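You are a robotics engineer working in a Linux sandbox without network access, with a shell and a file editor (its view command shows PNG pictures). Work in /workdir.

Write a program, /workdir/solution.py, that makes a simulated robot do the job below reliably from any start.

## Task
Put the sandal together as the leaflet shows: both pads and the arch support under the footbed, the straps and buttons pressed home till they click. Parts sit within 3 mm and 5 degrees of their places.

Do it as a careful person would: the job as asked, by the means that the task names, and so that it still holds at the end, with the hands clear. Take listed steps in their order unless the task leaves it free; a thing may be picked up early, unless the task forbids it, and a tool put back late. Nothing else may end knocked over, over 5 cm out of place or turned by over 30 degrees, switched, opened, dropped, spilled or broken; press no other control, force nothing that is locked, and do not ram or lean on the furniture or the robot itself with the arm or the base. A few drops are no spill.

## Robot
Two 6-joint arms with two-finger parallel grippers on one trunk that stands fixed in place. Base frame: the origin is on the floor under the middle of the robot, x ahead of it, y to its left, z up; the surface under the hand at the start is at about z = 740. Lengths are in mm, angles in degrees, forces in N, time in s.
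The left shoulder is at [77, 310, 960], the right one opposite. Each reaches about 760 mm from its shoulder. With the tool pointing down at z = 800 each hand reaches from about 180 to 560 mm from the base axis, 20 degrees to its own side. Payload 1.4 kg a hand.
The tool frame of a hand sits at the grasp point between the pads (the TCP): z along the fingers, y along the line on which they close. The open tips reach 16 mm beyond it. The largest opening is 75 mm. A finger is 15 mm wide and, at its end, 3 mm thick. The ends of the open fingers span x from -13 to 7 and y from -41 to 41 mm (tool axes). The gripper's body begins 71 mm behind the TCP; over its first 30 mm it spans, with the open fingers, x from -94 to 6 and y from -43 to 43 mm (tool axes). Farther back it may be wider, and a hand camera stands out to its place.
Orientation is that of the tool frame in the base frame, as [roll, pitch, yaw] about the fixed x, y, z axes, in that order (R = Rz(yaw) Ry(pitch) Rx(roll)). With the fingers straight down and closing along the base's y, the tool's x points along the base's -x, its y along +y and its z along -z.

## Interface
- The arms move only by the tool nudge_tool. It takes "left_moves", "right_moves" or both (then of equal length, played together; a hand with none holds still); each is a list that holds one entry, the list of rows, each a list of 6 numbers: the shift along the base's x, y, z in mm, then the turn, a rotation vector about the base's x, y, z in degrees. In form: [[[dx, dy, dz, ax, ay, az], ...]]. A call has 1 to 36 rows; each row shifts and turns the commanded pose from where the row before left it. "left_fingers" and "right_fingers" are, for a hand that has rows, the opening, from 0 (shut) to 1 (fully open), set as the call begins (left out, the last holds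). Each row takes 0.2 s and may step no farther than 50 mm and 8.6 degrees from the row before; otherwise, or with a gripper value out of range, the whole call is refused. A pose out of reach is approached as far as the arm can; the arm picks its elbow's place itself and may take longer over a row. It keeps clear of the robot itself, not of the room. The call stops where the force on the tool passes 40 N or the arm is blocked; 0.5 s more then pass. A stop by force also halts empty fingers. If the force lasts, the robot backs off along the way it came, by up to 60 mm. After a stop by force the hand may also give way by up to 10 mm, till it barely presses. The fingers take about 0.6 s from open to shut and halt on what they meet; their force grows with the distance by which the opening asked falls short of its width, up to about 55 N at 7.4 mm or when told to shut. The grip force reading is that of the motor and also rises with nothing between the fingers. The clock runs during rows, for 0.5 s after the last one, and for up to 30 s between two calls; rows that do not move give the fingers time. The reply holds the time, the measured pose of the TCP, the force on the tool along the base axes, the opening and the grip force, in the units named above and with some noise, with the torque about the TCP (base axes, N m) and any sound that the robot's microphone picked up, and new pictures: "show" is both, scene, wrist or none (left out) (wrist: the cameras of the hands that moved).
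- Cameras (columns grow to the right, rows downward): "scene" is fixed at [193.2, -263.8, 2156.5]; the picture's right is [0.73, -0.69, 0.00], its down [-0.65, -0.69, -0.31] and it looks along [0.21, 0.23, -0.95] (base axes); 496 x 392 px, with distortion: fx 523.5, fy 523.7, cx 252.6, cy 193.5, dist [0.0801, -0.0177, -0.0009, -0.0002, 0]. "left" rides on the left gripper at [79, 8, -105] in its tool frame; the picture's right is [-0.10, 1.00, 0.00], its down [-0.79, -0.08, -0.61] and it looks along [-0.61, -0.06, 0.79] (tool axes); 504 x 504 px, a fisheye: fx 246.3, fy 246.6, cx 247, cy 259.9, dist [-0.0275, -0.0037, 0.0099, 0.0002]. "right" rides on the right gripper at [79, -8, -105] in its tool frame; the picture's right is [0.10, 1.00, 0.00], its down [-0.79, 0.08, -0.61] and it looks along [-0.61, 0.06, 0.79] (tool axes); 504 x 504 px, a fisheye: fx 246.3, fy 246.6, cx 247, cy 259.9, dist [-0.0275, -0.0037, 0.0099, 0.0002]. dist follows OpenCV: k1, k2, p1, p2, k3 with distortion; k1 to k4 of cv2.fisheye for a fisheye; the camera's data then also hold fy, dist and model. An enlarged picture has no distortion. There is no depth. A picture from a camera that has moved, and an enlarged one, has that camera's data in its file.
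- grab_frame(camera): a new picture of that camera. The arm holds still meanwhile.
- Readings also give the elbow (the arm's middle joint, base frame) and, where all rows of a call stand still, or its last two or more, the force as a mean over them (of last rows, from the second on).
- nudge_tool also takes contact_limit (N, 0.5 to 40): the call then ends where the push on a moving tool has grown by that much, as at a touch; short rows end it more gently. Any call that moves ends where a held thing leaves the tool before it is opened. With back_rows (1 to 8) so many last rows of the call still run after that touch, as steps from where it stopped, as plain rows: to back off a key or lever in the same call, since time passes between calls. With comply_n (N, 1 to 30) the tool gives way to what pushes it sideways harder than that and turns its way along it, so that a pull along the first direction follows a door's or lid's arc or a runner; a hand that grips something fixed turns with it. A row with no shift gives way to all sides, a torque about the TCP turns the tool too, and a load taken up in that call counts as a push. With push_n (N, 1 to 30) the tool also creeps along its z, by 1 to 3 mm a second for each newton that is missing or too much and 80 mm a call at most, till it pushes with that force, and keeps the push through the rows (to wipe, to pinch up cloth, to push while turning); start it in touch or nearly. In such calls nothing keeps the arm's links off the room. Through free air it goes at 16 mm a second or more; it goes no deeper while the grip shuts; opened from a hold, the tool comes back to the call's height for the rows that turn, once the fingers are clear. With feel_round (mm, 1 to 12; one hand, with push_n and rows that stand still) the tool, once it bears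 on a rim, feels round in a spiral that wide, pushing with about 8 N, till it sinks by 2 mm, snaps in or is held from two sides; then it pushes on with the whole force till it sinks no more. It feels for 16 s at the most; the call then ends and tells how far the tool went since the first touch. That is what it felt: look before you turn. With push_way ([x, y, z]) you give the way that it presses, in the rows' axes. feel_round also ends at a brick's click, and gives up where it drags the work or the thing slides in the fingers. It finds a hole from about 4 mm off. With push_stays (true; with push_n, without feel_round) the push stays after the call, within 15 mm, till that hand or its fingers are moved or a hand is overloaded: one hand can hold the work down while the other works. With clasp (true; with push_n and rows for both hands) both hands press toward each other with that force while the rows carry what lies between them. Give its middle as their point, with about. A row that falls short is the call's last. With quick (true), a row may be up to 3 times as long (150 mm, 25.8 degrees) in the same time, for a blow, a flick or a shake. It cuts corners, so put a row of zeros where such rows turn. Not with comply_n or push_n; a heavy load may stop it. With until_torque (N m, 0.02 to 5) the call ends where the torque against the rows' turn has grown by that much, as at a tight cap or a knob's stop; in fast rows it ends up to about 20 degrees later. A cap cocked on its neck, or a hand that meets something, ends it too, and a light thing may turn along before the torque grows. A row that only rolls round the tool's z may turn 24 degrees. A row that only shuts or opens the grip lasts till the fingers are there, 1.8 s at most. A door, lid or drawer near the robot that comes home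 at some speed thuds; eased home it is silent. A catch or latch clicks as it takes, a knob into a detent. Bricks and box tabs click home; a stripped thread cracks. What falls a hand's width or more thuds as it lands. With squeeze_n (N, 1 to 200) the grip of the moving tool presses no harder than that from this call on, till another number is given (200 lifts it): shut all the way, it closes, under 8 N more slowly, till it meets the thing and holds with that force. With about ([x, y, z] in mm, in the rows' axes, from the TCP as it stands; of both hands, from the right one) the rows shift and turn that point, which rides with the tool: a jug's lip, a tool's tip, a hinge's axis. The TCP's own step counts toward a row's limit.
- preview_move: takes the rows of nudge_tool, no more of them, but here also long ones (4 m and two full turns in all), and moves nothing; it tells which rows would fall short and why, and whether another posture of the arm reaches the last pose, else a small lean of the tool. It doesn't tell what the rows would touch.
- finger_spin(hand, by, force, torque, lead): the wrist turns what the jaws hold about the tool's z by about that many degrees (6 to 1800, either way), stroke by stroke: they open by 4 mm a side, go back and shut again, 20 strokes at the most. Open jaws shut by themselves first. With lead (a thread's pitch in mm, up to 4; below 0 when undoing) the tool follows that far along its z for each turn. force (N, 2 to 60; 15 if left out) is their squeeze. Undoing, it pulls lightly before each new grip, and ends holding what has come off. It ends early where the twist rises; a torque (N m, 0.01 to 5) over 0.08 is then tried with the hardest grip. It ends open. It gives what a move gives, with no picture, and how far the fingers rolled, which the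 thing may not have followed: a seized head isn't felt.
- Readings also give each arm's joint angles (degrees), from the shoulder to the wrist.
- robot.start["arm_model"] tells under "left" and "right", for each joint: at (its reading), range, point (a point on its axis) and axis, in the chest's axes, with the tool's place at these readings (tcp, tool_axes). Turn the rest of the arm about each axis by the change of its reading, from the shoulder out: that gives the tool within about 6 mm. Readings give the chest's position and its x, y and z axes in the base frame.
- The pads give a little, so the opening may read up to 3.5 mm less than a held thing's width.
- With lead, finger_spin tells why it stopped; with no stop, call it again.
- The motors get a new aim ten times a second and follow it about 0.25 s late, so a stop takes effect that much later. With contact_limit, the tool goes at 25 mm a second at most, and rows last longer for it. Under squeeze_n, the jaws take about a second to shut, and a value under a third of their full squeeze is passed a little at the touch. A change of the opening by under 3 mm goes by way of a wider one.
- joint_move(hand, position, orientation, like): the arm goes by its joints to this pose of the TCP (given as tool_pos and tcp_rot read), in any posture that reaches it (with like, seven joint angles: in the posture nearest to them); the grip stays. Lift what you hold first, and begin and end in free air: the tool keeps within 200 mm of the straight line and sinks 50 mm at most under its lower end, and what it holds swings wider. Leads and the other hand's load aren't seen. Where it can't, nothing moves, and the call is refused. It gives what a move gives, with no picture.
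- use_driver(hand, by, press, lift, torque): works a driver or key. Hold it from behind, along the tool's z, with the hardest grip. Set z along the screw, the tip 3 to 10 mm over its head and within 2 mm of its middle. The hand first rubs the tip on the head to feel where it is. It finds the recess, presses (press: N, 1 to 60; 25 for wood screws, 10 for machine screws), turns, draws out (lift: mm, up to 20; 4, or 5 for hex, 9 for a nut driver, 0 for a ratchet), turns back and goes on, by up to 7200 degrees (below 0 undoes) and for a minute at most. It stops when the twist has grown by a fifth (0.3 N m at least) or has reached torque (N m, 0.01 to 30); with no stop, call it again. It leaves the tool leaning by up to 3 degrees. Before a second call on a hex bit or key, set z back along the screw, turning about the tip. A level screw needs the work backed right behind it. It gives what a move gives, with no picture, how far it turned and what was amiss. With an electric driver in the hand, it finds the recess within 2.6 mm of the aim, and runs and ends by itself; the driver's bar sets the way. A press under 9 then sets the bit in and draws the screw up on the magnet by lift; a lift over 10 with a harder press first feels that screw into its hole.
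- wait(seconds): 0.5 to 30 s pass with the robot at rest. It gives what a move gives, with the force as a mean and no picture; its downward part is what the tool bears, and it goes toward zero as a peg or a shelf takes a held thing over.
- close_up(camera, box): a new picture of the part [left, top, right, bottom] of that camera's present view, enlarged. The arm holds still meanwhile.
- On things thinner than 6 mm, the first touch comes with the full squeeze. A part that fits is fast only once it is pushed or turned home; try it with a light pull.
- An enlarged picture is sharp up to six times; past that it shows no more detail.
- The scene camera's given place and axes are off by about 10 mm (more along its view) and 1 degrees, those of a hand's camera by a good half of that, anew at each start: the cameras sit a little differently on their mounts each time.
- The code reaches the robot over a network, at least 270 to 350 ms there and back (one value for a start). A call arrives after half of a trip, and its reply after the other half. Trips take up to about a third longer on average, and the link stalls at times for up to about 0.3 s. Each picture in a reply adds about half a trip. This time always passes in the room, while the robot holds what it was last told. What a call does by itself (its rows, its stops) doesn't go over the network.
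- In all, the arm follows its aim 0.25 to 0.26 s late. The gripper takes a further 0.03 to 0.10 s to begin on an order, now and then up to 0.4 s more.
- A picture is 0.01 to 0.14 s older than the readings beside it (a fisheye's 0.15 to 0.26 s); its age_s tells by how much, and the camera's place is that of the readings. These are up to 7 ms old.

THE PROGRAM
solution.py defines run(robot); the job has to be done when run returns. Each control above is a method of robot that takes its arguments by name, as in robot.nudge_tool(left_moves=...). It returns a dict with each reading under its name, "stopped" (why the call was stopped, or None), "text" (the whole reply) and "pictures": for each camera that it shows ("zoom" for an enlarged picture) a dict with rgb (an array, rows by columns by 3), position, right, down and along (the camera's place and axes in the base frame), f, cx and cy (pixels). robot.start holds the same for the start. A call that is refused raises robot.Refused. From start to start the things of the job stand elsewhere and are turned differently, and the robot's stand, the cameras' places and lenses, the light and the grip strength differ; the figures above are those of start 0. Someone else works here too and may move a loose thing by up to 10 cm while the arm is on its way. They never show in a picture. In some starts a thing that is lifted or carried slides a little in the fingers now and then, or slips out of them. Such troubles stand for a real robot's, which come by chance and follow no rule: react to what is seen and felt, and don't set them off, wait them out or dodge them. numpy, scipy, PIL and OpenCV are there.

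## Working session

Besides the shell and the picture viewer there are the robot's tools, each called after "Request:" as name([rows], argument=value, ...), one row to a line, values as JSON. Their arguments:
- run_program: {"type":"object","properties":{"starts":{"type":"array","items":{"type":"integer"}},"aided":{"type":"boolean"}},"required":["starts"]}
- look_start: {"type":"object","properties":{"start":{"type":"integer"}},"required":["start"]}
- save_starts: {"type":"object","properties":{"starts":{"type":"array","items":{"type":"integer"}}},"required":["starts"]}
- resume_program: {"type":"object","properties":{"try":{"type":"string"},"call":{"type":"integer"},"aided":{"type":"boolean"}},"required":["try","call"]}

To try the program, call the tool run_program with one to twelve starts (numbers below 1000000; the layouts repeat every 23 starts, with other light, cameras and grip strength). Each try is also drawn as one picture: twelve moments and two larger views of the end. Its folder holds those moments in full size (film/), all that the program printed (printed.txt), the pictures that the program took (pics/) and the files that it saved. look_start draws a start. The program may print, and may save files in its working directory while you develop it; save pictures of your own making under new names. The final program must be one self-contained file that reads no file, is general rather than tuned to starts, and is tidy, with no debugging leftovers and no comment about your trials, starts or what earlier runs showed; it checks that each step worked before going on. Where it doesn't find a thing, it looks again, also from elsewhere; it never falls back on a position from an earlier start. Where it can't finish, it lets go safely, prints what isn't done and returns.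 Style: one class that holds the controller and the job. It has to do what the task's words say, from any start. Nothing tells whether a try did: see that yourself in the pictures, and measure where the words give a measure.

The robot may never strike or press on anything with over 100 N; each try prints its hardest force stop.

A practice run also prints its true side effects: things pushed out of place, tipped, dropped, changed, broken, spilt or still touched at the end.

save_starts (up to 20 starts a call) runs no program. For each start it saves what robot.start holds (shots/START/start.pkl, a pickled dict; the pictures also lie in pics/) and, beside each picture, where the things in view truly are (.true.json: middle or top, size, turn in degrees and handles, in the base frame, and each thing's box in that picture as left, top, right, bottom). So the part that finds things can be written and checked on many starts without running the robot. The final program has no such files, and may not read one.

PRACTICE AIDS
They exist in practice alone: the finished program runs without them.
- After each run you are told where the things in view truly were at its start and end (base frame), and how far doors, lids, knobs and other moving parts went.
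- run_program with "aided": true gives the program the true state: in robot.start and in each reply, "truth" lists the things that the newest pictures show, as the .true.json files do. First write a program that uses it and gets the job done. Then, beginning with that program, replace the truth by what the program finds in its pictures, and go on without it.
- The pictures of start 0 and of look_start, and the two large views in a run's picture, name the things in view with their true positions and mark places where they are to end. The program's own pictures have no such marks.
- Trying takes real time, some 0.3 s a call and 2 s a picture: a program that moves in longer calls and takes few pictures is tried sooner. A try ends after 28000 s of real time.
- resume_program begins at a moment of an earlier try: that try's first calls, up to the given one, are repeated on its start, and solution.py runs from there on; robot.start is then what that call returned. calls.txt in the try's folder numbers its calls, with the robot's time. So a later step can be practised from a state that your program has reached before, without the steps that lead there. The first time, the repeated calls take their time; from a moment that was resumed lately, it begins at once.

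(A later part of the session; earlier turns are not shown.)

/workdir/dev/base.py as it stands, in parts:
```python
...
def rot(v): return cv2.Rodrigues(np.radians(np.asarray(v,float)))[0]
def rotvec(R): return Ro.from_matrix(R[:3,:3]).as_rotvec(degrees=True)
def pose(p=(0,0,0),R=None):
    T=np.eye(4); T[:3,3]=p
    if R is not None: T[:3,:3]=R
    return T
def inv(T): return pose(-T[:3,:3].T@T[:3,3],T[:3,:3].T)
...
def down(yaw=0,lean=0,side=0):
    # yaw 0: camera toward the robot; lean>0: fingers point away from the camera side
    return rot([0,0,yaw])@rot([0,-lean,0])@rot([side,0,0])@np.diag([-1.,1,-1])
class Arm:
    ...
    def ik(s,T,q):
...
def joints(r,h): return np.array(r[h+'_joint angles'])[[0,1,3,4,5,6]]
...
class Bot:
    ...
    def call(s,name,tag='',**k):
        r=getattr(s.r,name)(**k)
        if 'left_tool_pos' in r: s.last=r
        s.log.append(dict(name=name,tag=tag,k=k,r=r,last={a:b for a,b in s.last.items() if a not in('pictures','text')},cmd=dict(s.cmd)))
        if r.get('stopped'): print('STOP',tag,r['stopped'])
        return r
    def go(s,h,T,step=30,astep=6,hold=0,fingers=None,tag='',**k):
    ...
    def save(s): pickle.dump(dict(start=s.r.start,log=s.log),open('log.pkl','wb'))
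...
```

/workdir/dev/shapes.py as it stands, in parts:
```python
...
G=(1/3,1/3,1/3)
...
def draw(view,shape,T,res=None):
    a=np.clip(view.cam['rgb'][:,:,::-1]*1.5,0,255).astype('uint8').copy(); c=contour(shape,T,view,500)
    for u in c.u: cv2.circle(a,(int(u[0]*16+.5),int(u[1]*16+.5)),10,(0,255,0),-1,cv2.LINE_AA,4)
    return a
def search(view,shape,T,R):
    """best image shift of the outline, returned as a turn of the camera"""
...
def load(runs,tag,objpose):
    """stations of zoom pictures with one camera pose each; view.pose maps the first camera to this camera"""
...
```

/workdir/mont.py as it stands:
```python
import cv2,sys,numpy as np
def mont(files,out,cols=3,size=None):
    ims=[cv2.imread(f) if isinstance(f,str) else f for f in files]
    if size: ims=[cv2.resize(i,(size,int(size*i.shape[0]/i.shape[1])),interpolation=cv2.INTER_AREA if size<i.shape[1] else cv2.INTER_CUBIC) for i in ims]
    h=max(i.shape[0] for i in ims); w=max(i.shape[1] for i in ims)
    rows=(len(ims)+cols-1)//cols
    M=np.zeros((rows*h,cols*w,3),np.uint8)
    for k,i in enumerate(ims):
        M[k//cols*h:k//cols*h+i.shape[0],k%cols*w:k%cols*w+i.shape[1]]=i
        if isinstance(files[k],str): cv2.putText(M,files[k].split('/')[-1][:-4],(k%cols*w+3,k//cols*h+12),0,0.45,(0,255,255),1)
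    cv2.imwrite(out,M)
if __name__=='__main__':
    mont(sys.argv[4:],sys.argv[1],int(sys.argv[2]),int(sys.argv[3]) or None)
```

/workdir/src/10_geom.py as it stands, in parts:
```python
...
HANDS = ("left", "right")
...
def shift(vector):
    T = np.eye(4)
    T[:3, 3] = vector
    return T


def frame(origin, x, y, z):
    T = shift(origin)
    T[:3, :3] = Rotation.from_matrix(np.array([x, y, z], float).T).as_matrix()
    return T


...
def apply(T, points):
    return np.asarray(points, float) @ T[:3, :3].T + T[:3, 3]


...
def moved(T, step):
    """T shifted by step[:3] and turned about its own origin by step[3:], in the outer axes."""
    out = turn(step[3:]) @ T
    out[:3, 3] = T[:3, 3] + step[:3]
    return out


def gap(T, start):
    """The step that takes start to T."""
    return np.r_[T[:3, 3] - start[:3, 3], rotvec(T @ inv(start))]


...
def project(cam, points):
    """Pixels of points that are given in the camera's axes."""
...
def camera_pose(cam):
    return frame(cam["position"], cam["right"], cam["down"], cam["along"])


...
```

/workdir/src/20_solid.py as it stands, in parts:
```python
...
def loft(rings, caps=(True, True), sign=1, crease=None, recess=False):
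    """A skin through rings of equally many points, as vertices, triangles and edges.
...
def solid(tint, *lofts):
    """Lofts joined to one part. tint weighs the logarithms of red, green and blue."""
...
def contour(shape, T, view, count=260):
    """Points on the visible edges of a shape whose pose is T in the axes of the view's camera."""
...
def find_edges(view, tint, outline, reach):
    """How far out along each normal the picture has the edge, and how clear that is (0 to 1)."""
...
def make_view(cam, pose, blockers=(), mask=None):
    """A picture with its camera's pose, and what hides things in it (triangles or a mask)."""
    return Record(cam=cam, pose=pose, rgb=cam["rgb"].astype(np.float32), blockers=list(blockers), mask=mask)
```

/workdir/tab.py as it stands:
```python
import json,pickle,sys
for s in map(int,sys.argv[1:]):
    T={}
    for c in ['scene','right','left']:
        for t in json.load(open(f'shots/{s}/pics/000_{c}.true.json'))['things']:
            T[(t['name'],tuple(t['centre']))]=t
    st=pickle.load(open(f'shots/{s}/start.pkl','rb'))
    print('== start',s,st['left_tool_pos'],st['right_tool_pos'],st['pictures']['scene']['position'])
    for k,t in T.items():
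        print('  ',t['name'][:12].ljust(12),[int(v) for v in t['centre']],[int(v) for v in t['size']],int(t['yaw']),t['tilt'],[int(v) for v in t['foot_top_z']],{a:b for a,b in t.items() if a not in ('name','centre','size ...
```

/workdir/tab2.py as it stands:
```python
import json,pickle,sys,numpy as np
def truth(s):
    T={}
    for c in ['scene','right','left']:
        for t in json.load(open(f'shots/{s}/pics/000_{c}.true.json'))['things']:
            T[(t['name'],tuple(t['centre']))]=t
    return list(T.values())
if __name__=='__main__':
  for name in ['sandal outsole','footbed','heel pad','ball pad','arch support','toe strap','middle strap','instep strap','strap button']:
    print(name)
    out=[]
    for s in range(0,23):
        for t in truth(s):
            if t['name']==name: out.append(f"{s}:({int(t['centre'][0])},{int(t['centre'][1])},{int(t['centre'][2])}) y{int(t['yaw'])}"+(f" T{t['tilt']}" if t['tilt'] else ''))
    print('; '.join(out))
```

View /workdir/pics/a.png

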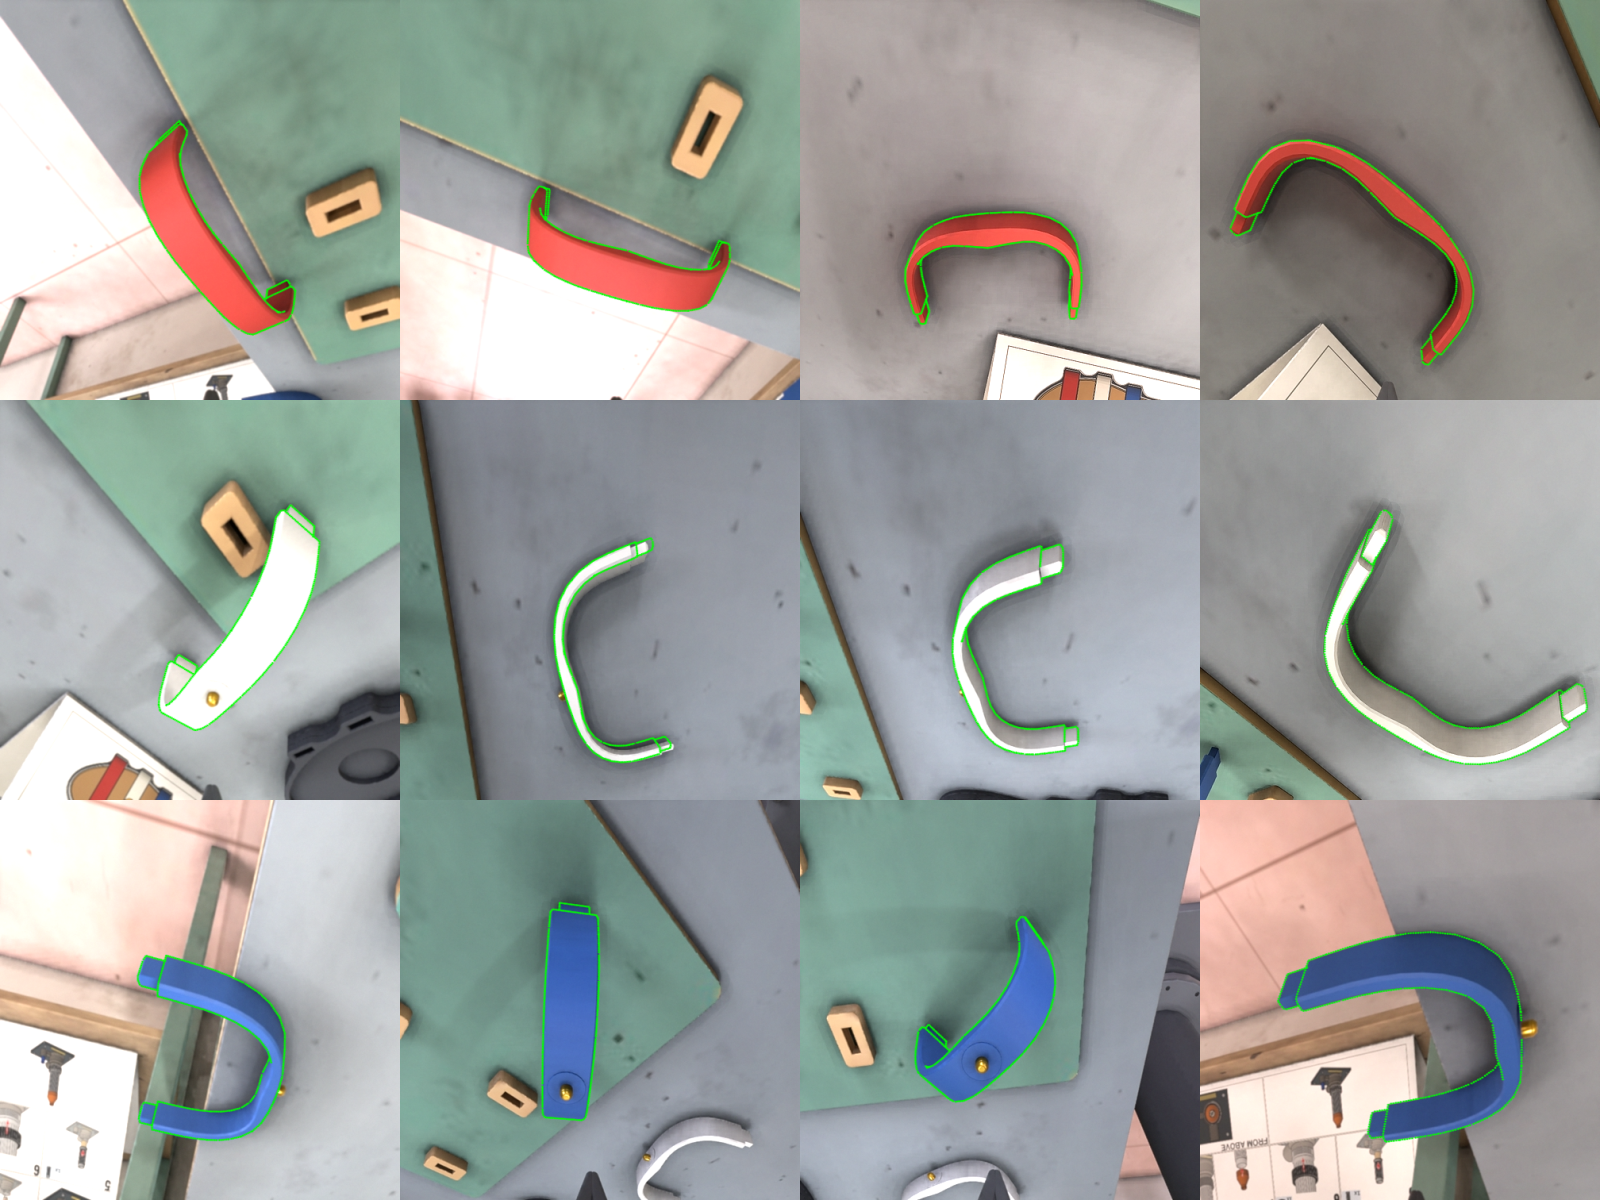

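```bash
cd /workdir
cat > solution.py <<'E'
import sys; sys.path.insert(0,'/workdir/dev')
from base import *
def run(robot):
    b=Bot(robot); rg=np.random.default_rng(int(abs(robot.start['left_tool_pos'][0])*10))
    def home(h): b.go(h,pose([220,400 if h=='left' else -400,1000],down()),step=45,astep=8)
    home('left'); home('right')
    for h,sg in(('right',-1),('left',1)):
        b.go(h,pose([330,sg*300,900],down(0,10)),step=45,astep=8)
        for f in(1,.6,.25,0):
            b.go(h,b.cmd[h],hold=3,fingers=f,tag='finger',show='wrist')
            b.call('close_up','finger',camera=h,box=[147,190,347,390] if f>.5 else [187,220,307,340])
        n=0
        while n<26:
            p=[rg.uniform(250,480),sg*rg.uniform(-40,430),rg.uniform(875,1000)]
            yaw=rg.uniform(-100,100); G=pose(p,down(yaw,rg.uniform(-25,25),rg.uniform(-20,20)))
            q,e=b.arm[h].ik(G,joints(b.last,h))
            if e>1 or abs(q[5])>112 or abs(q[3])>84 or abs(rotvec(G@inv(b.cmd[h]))).max()>150: continue
            n+=1
            b.go(h,G,step=48,astep=8.4,hold=2,tag='kin',show='wrist')
            if n%9==0:
                for d in([15,15,15,3,3,3],[-15,-15,-15,-3,-3,-3]):
                    b.go(h,pose(G[:3,3]+d[:3],rot(d[3:])@G[:3,:3]))
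                    b.go(h,G,hold=2,tag='kin',show='wrist')
        home(h)
    b.save()
E
```

```text
(no output)
```

Request:
run_program(starts=[6,29,52,3,26,41], aided=true)

```text
start 6: the program ran to its end; ended at 224 s after 90 calls; force stops 0; side effects: none; picture: runs/008_start6/film.png
truly, at the start (base frame, mm): sandal outsole middle [451.0, 15.0, 749.0], turned 2.0 degrees; heel pad middle [464.0, 212.0, 754.0], turned -36.0 degrees; ball pad middle [374.0, 242.0, 756.0], turned -12.0 degrees; arch support middle [544.0, 235.0, 747.0], turned -101.0 degrees; footbed middle [503.0, 426.0, 758.0], turned -179.0 degrees; instep strap middle [600.0, -452.0, 751.0], turned 90.0 degrees; middle strap middle [518.0, -143.0, 780.0], turned -74.0 degrees; toe strap middle [387.0, -408.0, 771.0], turned 99.0 degrees; strap button middle [260.0, -248.0, 755.0], turned 180.0 degrees; strap button middle [327.0, -103.0, 746.0], turned -134.0 degrees; strap board middle [388.0, -262.0, 750.0], turned -90.0 degrees; footbed board middle [388.0, 358.0, 744.0], turned -90.0 degrees
truly, at the end (base frame, mm): sandal outsole middle [451.0, 15.0, 749.0], turned 2.0 degrees; heel pad middle [464.0, 212.0, 754.0], turned -36.0 degrees; ball pad middle [374.0, 242.0, 756.0], turned -12.0 degrees; arch support middle [544.0, 235.0, 747.0], turned -101.0 degrees; footbed middle [503.0, 426.0, 758.0], turned -179.0 degrees; instep strap middle [600.0, -452.0, 751.0], turned 90.0 degrees; middle strap middle [518.0, -143.0, 780.0], turned -74.0 degrees; toe strap middle [387.0, -408.0, 771.0], turned 99.0 degrees; strap button middle [260.0, -248.0, 755.0], turned 180.0 degrees; strap button middle [327.0, -103.0, 746.0], turned -134.0 degrees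; footbed board middle [388.0, 358.0, 744.0], turned -90.0 degrees; strap board middle [388.0, -262.0, 750.0], turned -90.0 degrees

start 29: the program ran to its end; ended at 223 s after 90 calls; force stops 0; side effects: none; picture: runs/008_start29/film.png
truly, at the start (base frame, mm): sandal outsole middle [451.0, 14.0, 749.0], turned 2.0 degrees; heel pad middle [464.0, 212.0, 754.0], turned -36.0 degrees; ball pad middle [374.0, 242.0, 756.0], turned -12.0 degrees; arch support middle [544.0, 234.0, 747.0], turned -101.0 degrees; footbed middle [503.0, 426.0, 758.0], turned -179.0 degrees; instep strap middle [600.0, -453.0, 751.0], turned 90.0 degrees; middle strap middle [518.0, -143.0, 780.0], turned -74.0 degrees; toe strap middle [387.0, -408.0, 771.0], turned 98.0 degrees; strap button middle [260.0, -248.0, 755.0], turned 180.0 degrees; strap button middle [327.0, -103.0, 746.0], turned -134.0 degrees; strap board middle [388.0, -262.0, 750.0], turned -90.0 degrees; footbed board middle [388.0, 358.0, 744.0], turned -90.0 degrees
truly, at the end (base frame, mm): sandal outsole middle [451.0, 14.0, 749.0], turned 2.0 degrees; heel pad middle [464.0, 212.0, 754.0], turned -36.0 degrees; ball pad middle [374.0, 242.0, 756.0], turned -12.0 degrees; arch support middle [544.0, 234.0, 747.0], turned -101.0 degrees; footbed middle [503.0, 426.0, 758.0], turned -179.0 degrees; instep strap middle [600.0, -453.0, 751.0], turned 90.0 degrees; middle strap middle [518.0, -143.0, 780.0], turned -74.0 degrees; toe strap middle [387.0, -408.0, 771.0], turned 98.0 degrees; strap button middle [260.0, -248.0, 755.0], turned 180.0 degrees; strap button middle [327.0, -103.0, 746.0], turned -134.0 degrees; footbed board middle [388.0, 358.0, 744.0], turned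 -90.0 degrees; strap board middle [388.0, -262.0, 750.0], turned -90.0 degrees

start 52: the program ran to its end; ended at 214 s after 90 calls; force stops 0; side effects: none; picture: runs/008_start52/film.png
truly, at the start (base frame, mm): sandal outsole middle [451.0, 15.0, 749.0], turned 2.0 degrees; heel pad middle [464.0, 212.0, 754.0], turned -36.0 degrees; ball pad middle [374.0, 242.0, 756.0], turned -12.0 degrees; arch support middle [544.0, 235.0, 747.0], turned -101.0 degrees; footbed middle [503.0, 426.0, 758.0], turned -179.0 degrees; instep strap middle [600.0, -452.0, 751.0], turned 90.0 degrees; middle strap middle [518.0, -143.0, 780.0], turned -74.0 degrees; toe strap middle [387.0, -408.0, 771.0], turned 99.0 degrees; strap button middle [260.0, -248.0, 755.0], turned 180.0 degrees; strap button middle [327.0, -103.0, 746.0], turned -134.0 degrees; footbed board middle [388.0, 358.0, 744.0], turned -90.0 degrees; strap board middle [388.0, -262.0, 750.0], turned -90.0 degrees
truly, at the end (base frame, mm): sandal outsole middle [451.0, 15.0, 749.0], turned 2.0 degrees; heel pad middle [464.0, 212.0, 754.0], turned -36.0 degrees; ball pad middle [374.0, 242.0, 756.0], turned -12.0 degrees; arch support middle [544.0, 235.0, 747.0], turned -101.0 degrees; footbed middle [503.0, 426.0, 758.0], turned -179.0 degrees; instep strap middle [600.0, -452.0, 751.0], turned 90.0 degrees; middle strap middle [518.0, -143.0, 780.0], turned -74.0 degrees; toe strap middle [387.0, -408.0, 771.0], turned 99.0 degrees; strap button middle [260.0, -248.0, 755.0], turned 180.0 degrees; strap button middle [327.0, -103.0, 746.0], turned -134.0 degrees; footbed board middle [388.0, 358.0, 744.0], turned -90.0 degrees; strap board middle [388.0, -262.0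, 750.0], turned -90.0 degrees

start 3: the program ran to its end; ended at 221 s after 90 calls; force stops 0; side effects: none; picture: runs/008_start3/film.png
truly, at the start (base frame, mm): sandal outsole middle [468.0, -36.0, 749.0], turned -175.0 degrees; heel pad middle [273.0, 120.0, 747.0], turned -140.0 degrees; ball pad middle [611.0, 107.0, 747.0], turned -146.0 degrees; arch support middle [375.0, 74.0, 756.0], turned -24.0 degrees; footbed middle [368.0, 449.0, 749.0], turned -50.0 degrees; instep strap middle [423.0, -382.0, 792.0], turned 76.0 degrees; middle strap middle [446.0, -203.0, 776.0], turned -95.0 degrees; toe strap middle [577.0, -379.0, 771.0], turned -123.0 degrees; strap button middle [315.0, -305.0, 755.0], turned 99.0 degrees; strap button middle [438.0, -455.0, 755.0], turned 124.0 degrees; footbed board middle [438.0, 208.0, 744.0], turned -90.0 degrees; strap board middle [436.0, -410.0, 750.0], turned -88.0 degrees
truly, at the end (base frame, mm): sandal outsole middle [468.0, -36.0, 749.0], turned -175.0 degrees; heel pad middle [273.0, 120.0, 747.0], turned -140.0 degrees; ball pad middle [611.0, 107.0, 747.0], turned -146.0 degrees; arch support middle [375.0, 74.0, 756.0], turned -24.0 degrees; footbed middle [368.0, 449.0, 749.0], turned -50.0 degrees; instep strap middle [423.0, -382.0, 792.0], turned 76.0 degrees; middle strap middle [446.0, -203.0, 776.0], turned -95.0 degrees; toe strap middle [577.0, -379.0, 771.0], turned -123.0 degrees; strap button middle [315.0, -305.0, 755.0], turned 99.0 degrees; strap button middle [438.0, -455.0, 755.0], turned 124.0 degrees; strap board middle [436.0, -410.0, 750.0], turned -88.0 degrees; footbed board middle [438.0, 208.0, 744.0], turned -90.0 degrees

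start 26: the program ran to its end; ended at 220 s after 90 calls; force stops 0; side effects: none; picture: runs/008_start26/film.png
truly, at the start (base frame, mm): sandal outsole middle [468.0, -36.0, 749.0], turned -175.0 degrees; heel pad middle [273.0, 120.0, 747.0], turned -140.0 degrees; ball pad middle [611.0, 107.0, 747.0], turned -146.0 degrees; arch support middle [375.0, 74.0, 756.0], turned -24.0 degrees; footbed middle [368.0, 449.0, 749.0], turned -50.0 degrees; instep strap middle [423.0, -382.0, 792.0], turned 76.0 degrees; middle strap middle [446.0, -203.0, 776.0], turned -95.0 degrees; toe strap middle [577.0, -379.0, 771.0], turned -123.0 degrees; strap button middle [315.0, -305.0, 755.0], turned 99.0 degrees; strap button middle [438.0, -455.0, 755.0], turned 124.0 degrees; footbed board middle [438.0, 208.0, 744.0], turned -90.0 degrees; strap board middle [436.0, -410.0, 750.0], turned -88.0 degrees
truly, at the end (base frame, mm): sandal outsole middle [468.0, -36.0, 749.0], turned -175.0 degrees; heel pad middle [273.0, 120.0, 747.0], turned -140.0 degrees; ball pad middle [611.0, 107.0, 747.0], turned -146.0 degrees; arch support middle [375.0, 74.0, 756.0], turned -24.0 degrees; footbed middle [368.0, 449.0, 749.0], turned -50.0 degrees; instep strap middle [423.0, -382.0, 792.0], turned 76.0 degrees; middle strap middle [446.0, -203.0, 776.0], turned -95.0 degrees; toe strap middle [577.0, -379.0, 771.0], turned -123.0 degrees; strap button middle [315.0, -305.0, 755.0], turned 99.0 degrees; strap button middle [438.0, -455.0, 755.0], turned 124.0 degrees; strap board middle [436.0, -410.0, 750.0], turned -88.0 degrees; footbed board middle [438.0, 208.0, 744.0], turned -90.0 degrees

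start 41: the program ran to its end; ended at 225 s after 90 calls; force stops 0; side effects: none; picture: runs/008_start41/film.png
truly, at the start (base frame, mm): sandal outsole middle [585.0, 0.0, 749.0], turned -89.0 degrees; heel pad middle [386.0, 519.0, 747.0], turned -80.0 degrees; ball pad middle [409.0, 163.0, 756.0], turned -22.0 degrees; arch support middle [502.0, 414.0, 756.0], turned -29.0 degrees; footbed middle [620.0, 291.0, 758.0], turned 86.0 degrees; instep strap middle [635.0, -291.0, 758.0], turned 175.0 degrees; middle strap middle [477.0, -180.0, 780.0], turned 164.0 degrees; toe strap middle [439.0, -450.0, 771.0], turned -108.0 degrees; strap button middle [417.0, -69.0, 746.0], turned 2.0 degrees; strap button middle [340.0, -242.0, 751.0], turned 69.0 degrees; footbed board middle [482.0, 298.0, 744.0], turned -89.0 degrees; strap board middle [482.0, -309.0, 750.0], turned -95.0 degrees
truly, at the end (base frame, mm): sandal outsole middle [585.0, 0.0, 749.0], turned -89.0 degrees; heel pad middle [386.0, 519.0, 747.0], turned -80.0 degrees; ball pad middle [409.0, 163.0, 756.0], turned -22.0 degrees; arch support middle [502.0, 414.0, 756.0], turned -29.0 degrees; footbed middle [620.0, 291.0, 758.0], turned 86.0 degrees; instep strap middle [635.0, -291.0, 758.0], turned 175.0 degrees; middle strap middle [477.0, -180.0, 780.0], turned 164.0 degrees; toe strap middle [439.0, -450.0, 771.0], turned -108.0 degrees; strap button middle [417.0, -69.0, 746.0], turned 2.0 degrees; strap button middle [340.0, -242.0, 751.0], turned 69.0 degrees; footbed board middle [482.0, 298.0, 744.0], turned -89.0 degrees; strap board middle [482.0, -309.0, 750.0], turned -95.0 degrees
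```

```bash
cd /workdir; cat > dev/m_fing.py <<'E'
exec(open('/workdir/dev/shapes.py').read())
def tool(r,h): return shift(r[h+'_tool_pos'])@np.block([[Rotation.from_euler('xyz',r[h+'_tcp_rot'],degrees=True).as_matrix(),np.zeros((3,1))],[np.zeros((1,3)),np.ones((1,1))]])
ZL=np.array([16,14.5,8,0,-8,-16,-26,-38,-50.])
P0=dict(z=ZL,xn=[1,2.5,4,5,6.5,8,10,13,16],xf=[-6,-8,-11,-14,-18,-23,-32,-48,-75],yo=[2.5,3,4,6,9,12,17,23,29],yi=[0.]*9)
def finger(p,s,w):
    return loft([[(xn,s*(w/2+yi),z),(xn,s*(w/2+yo),z),(xf,s*(w/2+yi+(yo-yi)*.5),z),(xf,s*(w/2+yi),z)] for z,xn,xf,yo,yi in zip(*[p[k] for k in('z','xn','xf','yo','yi')])],sign=-1)
def fingers(p,w):
    sh=solid(G,finger(p,1,w),finger(p,-1,w)); sh.sign[(sh.V[sh.edges][:,:,2]<-45).all(1)]=0
    return sh
st=[]
for run in sorted(glob.glob('/workdir/runs/008*')):
    D=pickle.load(open(run+'/log.pkl','rb'))
    for h in HANDS:
        vs=[]
        for e in D['log']:
            if e['tag']=='finger' and e['name']=='close_up' and e['k']['camera']==h:
                v=make_view(e['r']['pictures']['zoom'],np.eye(4)); v.w=e['last'][h+'_gripper_width']; vs.append(v); M=inv(tool(e['last'],h))@camera_pose(v.cam)
            elif e['tag']=='finger' and h in e['r']['pictures']:
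                v=make_view(e['r']['pictures'][h],np.eye(4)); v.w=e['last'][h+'_gripper_width']; vs.append(v)
        M=frame([79.2,7.9*(1 if h=='left' else -1),-104.8],*M[:3,:3].T)
        st.append([vs,inv(M),inv(M)])
print([v.w for v in st[0][0]])
p={k:np.array(v,float) for k,v in P0.items()}
for s in st:
    v=s[0][3]; s[1],sc=search(v,fingers(p,v.w),s[1],50)
    d=apply(s[1],[0,0,0])-apply(s[2],[0,0,0]); s[1]=shift(d)@s[2]
p0={k:v.copy() for k,v in p.items()}
keys=[(k,i) for k in('xn','xf','yo','yi') for i in range(9)]+[('z',1)]; n=len(keys); sg=np.array([{'yi':.1 if i<5 else 1,'z':1}.get(k,4) for k,i in keys]); N=n+6*len(st)
for reach in [20,16,14,12,10,8,8,6,6,4,4,3,3,2,2,2]:
    H=np.zeros((N,N)); Js=[];rs=[];ws=[]
    for si,(views,T,Tn) in enumerate(st):
        for v in views:
            sh=fingers(p,v.w)
            if si==0 and v is views[0]:
                dV=[]
                for k,i in keys:
                    q=dict(p); q[k]=p[k].copy(); q[k][i]+=.01; dV.append((fingers(q,v.w).V-sh.V)/.01)
                dV=np.array(dV)
            c=contour(sh,T,v,200); off,w=find_edges(v,sh.tint,c,max(2,reach*(.4 if 'dist' in v.cam else 1))); Xc=apply(T,c.P)
            g=np.stack([((project(v.cam,Xc+.01*a)-c.u)*c.n).sum(1)/.01 for a in np.eye(3)],1); go=g@T[:3,:3]
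            J=np.zeros((len(off),N)); E=sh.edges[c.edge]
            J[:,:n]=np.einsum('pnk,nk->np',dV[:,E[:,0]]*(1-c.t)+dV[:,E[:,1]]*c.t,go)
            J[:,n+6*si:n+6*si+6]=np.c_[go,np.radians(np.cross(c.P-inv(T)[:3,3],go))]
            Js.append(J);rs.append(off);ws.append(w)
    J=np.vstack(Js);r=np.concatenate(rs);w=np.concatenate(ws); x=np.zeros(N)
    pr=np.r_[1/sg**2,np.tile([1/3.**2]*3+[1/.4**2]*3,len(st))]; x0=np.r_[[p0[k][i]-p[k][i] for k,i in keys],np.concatenate([gap(inv(T),inv(Tn)) for _,T,Tn in st])]
    for _ in range(4):
        W=w/(1+((r-J@x)/max(.5,reach/4))**2)/max(1,reach/3)**2*.2
        x=np.linalg.solve(J.T@(J*W[:,None])+np.diag(pr),J.T@(W*r)+pr*x0)
    for (k,i),d in zip(keys,x): p[k][i]+=d
    for si,s in enumerate(st): s[1]=inv(moved(inv(s[1]),-x[n+6*si:n+6*si+6]))
e=np.abs(r-J@x); print(np.median(e[w>.5]),np.mean(e[w>.5]<1))
for k in p: print(k,p[k])
for s in st: print(gap(inv(s[1]),inv(s[2])))
pickle.dump((p,[inv(s[1]) for s in st]),open('/workdir/dev/fing.pkl','wb'))
mont([draw(v,fingers(p,v.w),s[1]) for s in (st[0],st[5]) for v in [s[0][k] for k in(0,1,5,7)]],'/workdir/pics/a.png',4)
E
OMP_NUM_THREADS=1 python3 dev/m_fing.py
```

```text
[74.9, 74.9, 44.9, 44.9, 18.9, 18.9, 0.1, 0.1]
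0.4714314830130265 0.8017940313955494
z [ 16.    14.77   8.     0.    -8.   -16.   -26.   -38.   -50.  ]
xn [ 4.18  7.24  8.3   8.61  8.39  8.79  9.06  9.12 22.21]
xf [ -3.95  -5.17 -11.17 -18.07 -23.48 -32.41 -40.98 -47.8  -66.37]
yo [ 2.5   2.54  2.92  4.19  5.59  7.25 11.29 16.26 29.02]
yi [0.06 0.02 0.   0.04 0.23 1.02 1.52 1.37 2.53]
[ 4.81 -0.72 -3.88 -0.04  0.27 -0.14]
[-10.46   4.91   7.06   0.24   0.08  -0.18]
[  6.94   3.05 -11.25  -0.52   0.21  -0.31]
[-3.01 -3.72  4.6   0.17  0.17  0.05]
[ 3.77  0.49 -2.61  0.33  0.26 -0.05]
[ 3.45 -2.91  1.07  0.22 -0.13 -0.12]
[ 0.22 -1.35 -4.75  0.22 -0.27 -0.49]
[ 1.82  4.03 -6.92 -0.23 -0.04  0.21]
[-6.96 -0.87  1.19  0.01 -0.04  0.06]
[-3.99  1.76  9.88  0.08 -0.39 -0.23]
[ 2.02  4.46 -3.25 -0.85 -0.17  0.35]
[-1.69 -0.84  7.42  0.56 -0.14  0.07]
```

View /workdir/pics/a.png

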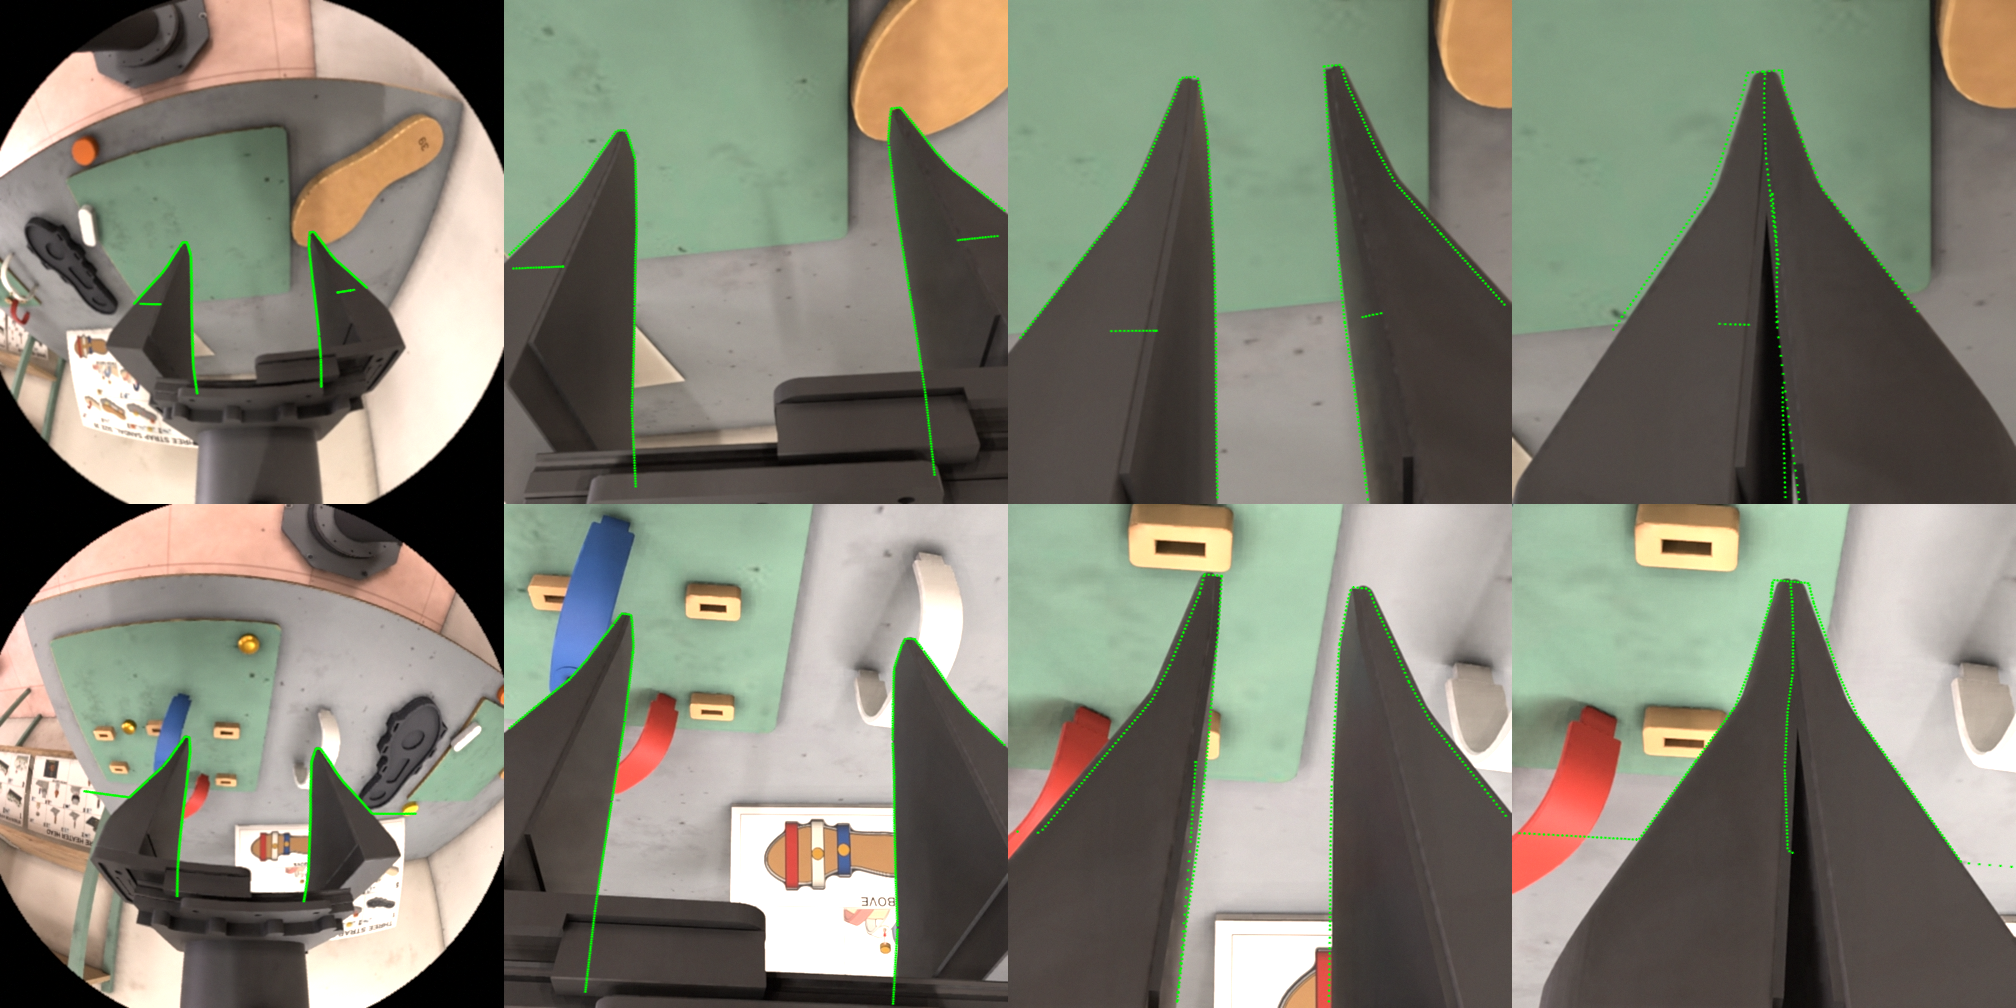

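```bash
cd /workdir; python3 - <<'E'
s=open('dev/m_fing.py').read()
s=s.replace("ZL=np.array([16,14.5,8,0,-8,-16,-26,-38,-50.])","ZL=np.array([16,14.8,8,0,-8,-16,-26,-38,-50.])")
s=s.replace("xn=[1,2.5,4,5,6.5,8,10,13,16],xf=[-6,-8,-11,-14,-18,-23,-32,-48,-75],yo=[2.5,3,4,6,9,12,17,23,29],yi=[0.]*9","xn=[5,7,7.5,8,8,8.5,9,9,9.5],xf=[-4,-5.2,-11,-18,-24,-32,-41,-52,-66],yo=[2,2.3,3,4.2,5.6,7.25,11.3,16.3,21.5],yi=[0,0,0,0,.2,.6,1,1.4,2.]")
s=s.replace("sh.sign[(sh.V[sh.edges][:,:,2]<-45).all(1)]=0","sh.sign[(sh.V[sh.edges][:,:,2]<-45).any(1)|((sh.V[sh.edges][:,:,2]<-20).any(1)&(sh.V[sh.edges][:,:,0]<-20).any(1))]=0\n    if w<5: sh.sign[(np.abs(sh.V[sh.edges][:,:,1])<w/2+1.5).all(1)]=0")
s=s.replace("N=n+6*len(st)\n","N=n+6*len(st)+8*len(st); OFF=np.zeros((len(st),4,2))\nfor s,M in zip(st,pickle.load(open('/workdir/dev/fing.pkl','rb'))[1]): s[1]=inv(M)\n")
s=s.replace("        for v in views:\n            sh=fingers(p,v.w)\n","        for vi,v in enumerate(views):\n            sh=fingers(p,v.w); sh0=sh.V.copy(); half=len(sh.V)//2; sh.V[:half,1]+=OFF[si,vi//2,0]; sh.V[half:,1]+=OFF[si,vi//2,1]\n")
s=s.replace("(fingers(q,v.w).V-sh.V)","(fingers(q,v.w).V-sh0)")
s=s.replace("            Js.append(J)","            k=n+6*len(st)+8*si+vi//2*2; J[:,k]=go[:,1]*(E[:,0]<half); J[:,k+1]=go[:,1]*(E[:,0]>=half)\n            Js.append(J)")
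s=s.replace("len(st))]; x0","len(st)),np.full(OFF.size,1/.3**2)]; x0").replace("for _,T,Tn in st])]","for _,T,Tn in st]),-OFF.ravel()]")
s=s.replace("    for (k,i),d in zip(keys,x): p[k][i]+=d\n","    for (k,i),d in zip(keys,x): p[k][i]+=d\n    OFF+=x[-OFF.size:].reshape(OFF.shape)\n")
s=s.replace("for s in st: print(gap(inv(s[1]),inv(s[2])))","for s,o in zip(st,OFF): print(gap(inv(s[1]),inv(s[2])),o.ravel())")
s=s.replace("[20,16,14,12,10,8,8,6,6,4,4,3,3,2,2,2]","[10,8,8,8,6,6,6,4,4,4,3,3,3,2,2,2]")
open('dev/m_fing.py','w').write(s)
E
OMP_NUM_THREADS=1 python3 dev/m_fing.py
```

```text
[74.9, 74.9, 44.9, 44.9, 18.9, 18.9, 0.1, 0.1]
0.27279563676768515 0.9525213246362267
z [ 16.    14.15   8.     0.    -8.   -16.   -26.   -38.   -50.  ]
xn [2.68 7.34 7.59 7.63 7.46 8.02 7.98 8.09 9.5 ]
xf [ -1.23  -3.72  -9.48 -16.26 -23.39 -30.5  -41.   -52.   -66.  ]
yo [ 2.73  2.19  3.25  4.64  6.06  7.75 12.01 16.94 21.5 ]
yi [ 0.14 -0.31 -0.3  -0.34  0.13  0.6   1.    1.4   2.  ]
[ 4.63 -1.37 -3.68 -0.21  0.22 -0.26] [-0.21  0.09  0.05 -0.11  0.3  -0.29 -0.47  0.65]
[-10.64   4.67   6.65   0.16   0.12  -0.25] [ 0.02 -0.02  0.13 -0.16  0.24 -0.2  -0.59  0.54]
[  6.24   2.54 -10.93  -0.6    0.3   -0.4 ] [-0.25  0.1  -0.16  0.08  0.21 -0.21 -0.51  0.71]
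[-3.65 -3.95  3.74 -0.    0.43  0.06] [-0.09  0.04  0.22 -0.22  0.24 -0.24 -0.46  0.55]
[ 3.4  -0.03 -2.4   0.25  0.29 -0.18] [-0.12  0.04 -0.13  0.07  0.22 -0.22 -0.45  0.59]
[ 2.78 -3.09  0.66  0.05 -0.01 -0.08] [-0.17  0.11  0.01 -0.03  0.38 -0.34 -0.51  0.59]
[-0.15 -1.99 -4.27  0.1  -0.36 -0.65] [-0.28  0.14  0.05 -0.1   0.15 -0.14 -0.49  0.7 ]
[ 1.24  3.88 -6.71 -0.32  0.03  0.2 ] [-0.2   0.18 -0.   -0.04  0.31 -0.26 -0.6   0.58]
[-2.03 -1.98  8.39 -0.35  0.   -0.14] [-0.04 -0.05  0.16 -0.2   0.21 -0.21 -0.5   0.65]
[-3.81  1.95  9.92  0.07 -0.69 -0.12] [-0.09  0.05  0.12 -0.15  0.35 -0.3  -0.54  0.54]
[ 1.5   4.53 -3.27 -0.81 -0.14  0.44] [-0.28  0.19  0.12 -0.18  0.29 -0.27 -0.53  0.62]
[-1.99 -1.2   6.65  0.39 -0.05  0.01] [-0.01 -0.02  0.16 -0.18  0.25 -0.22 -0.49  0.52]
```

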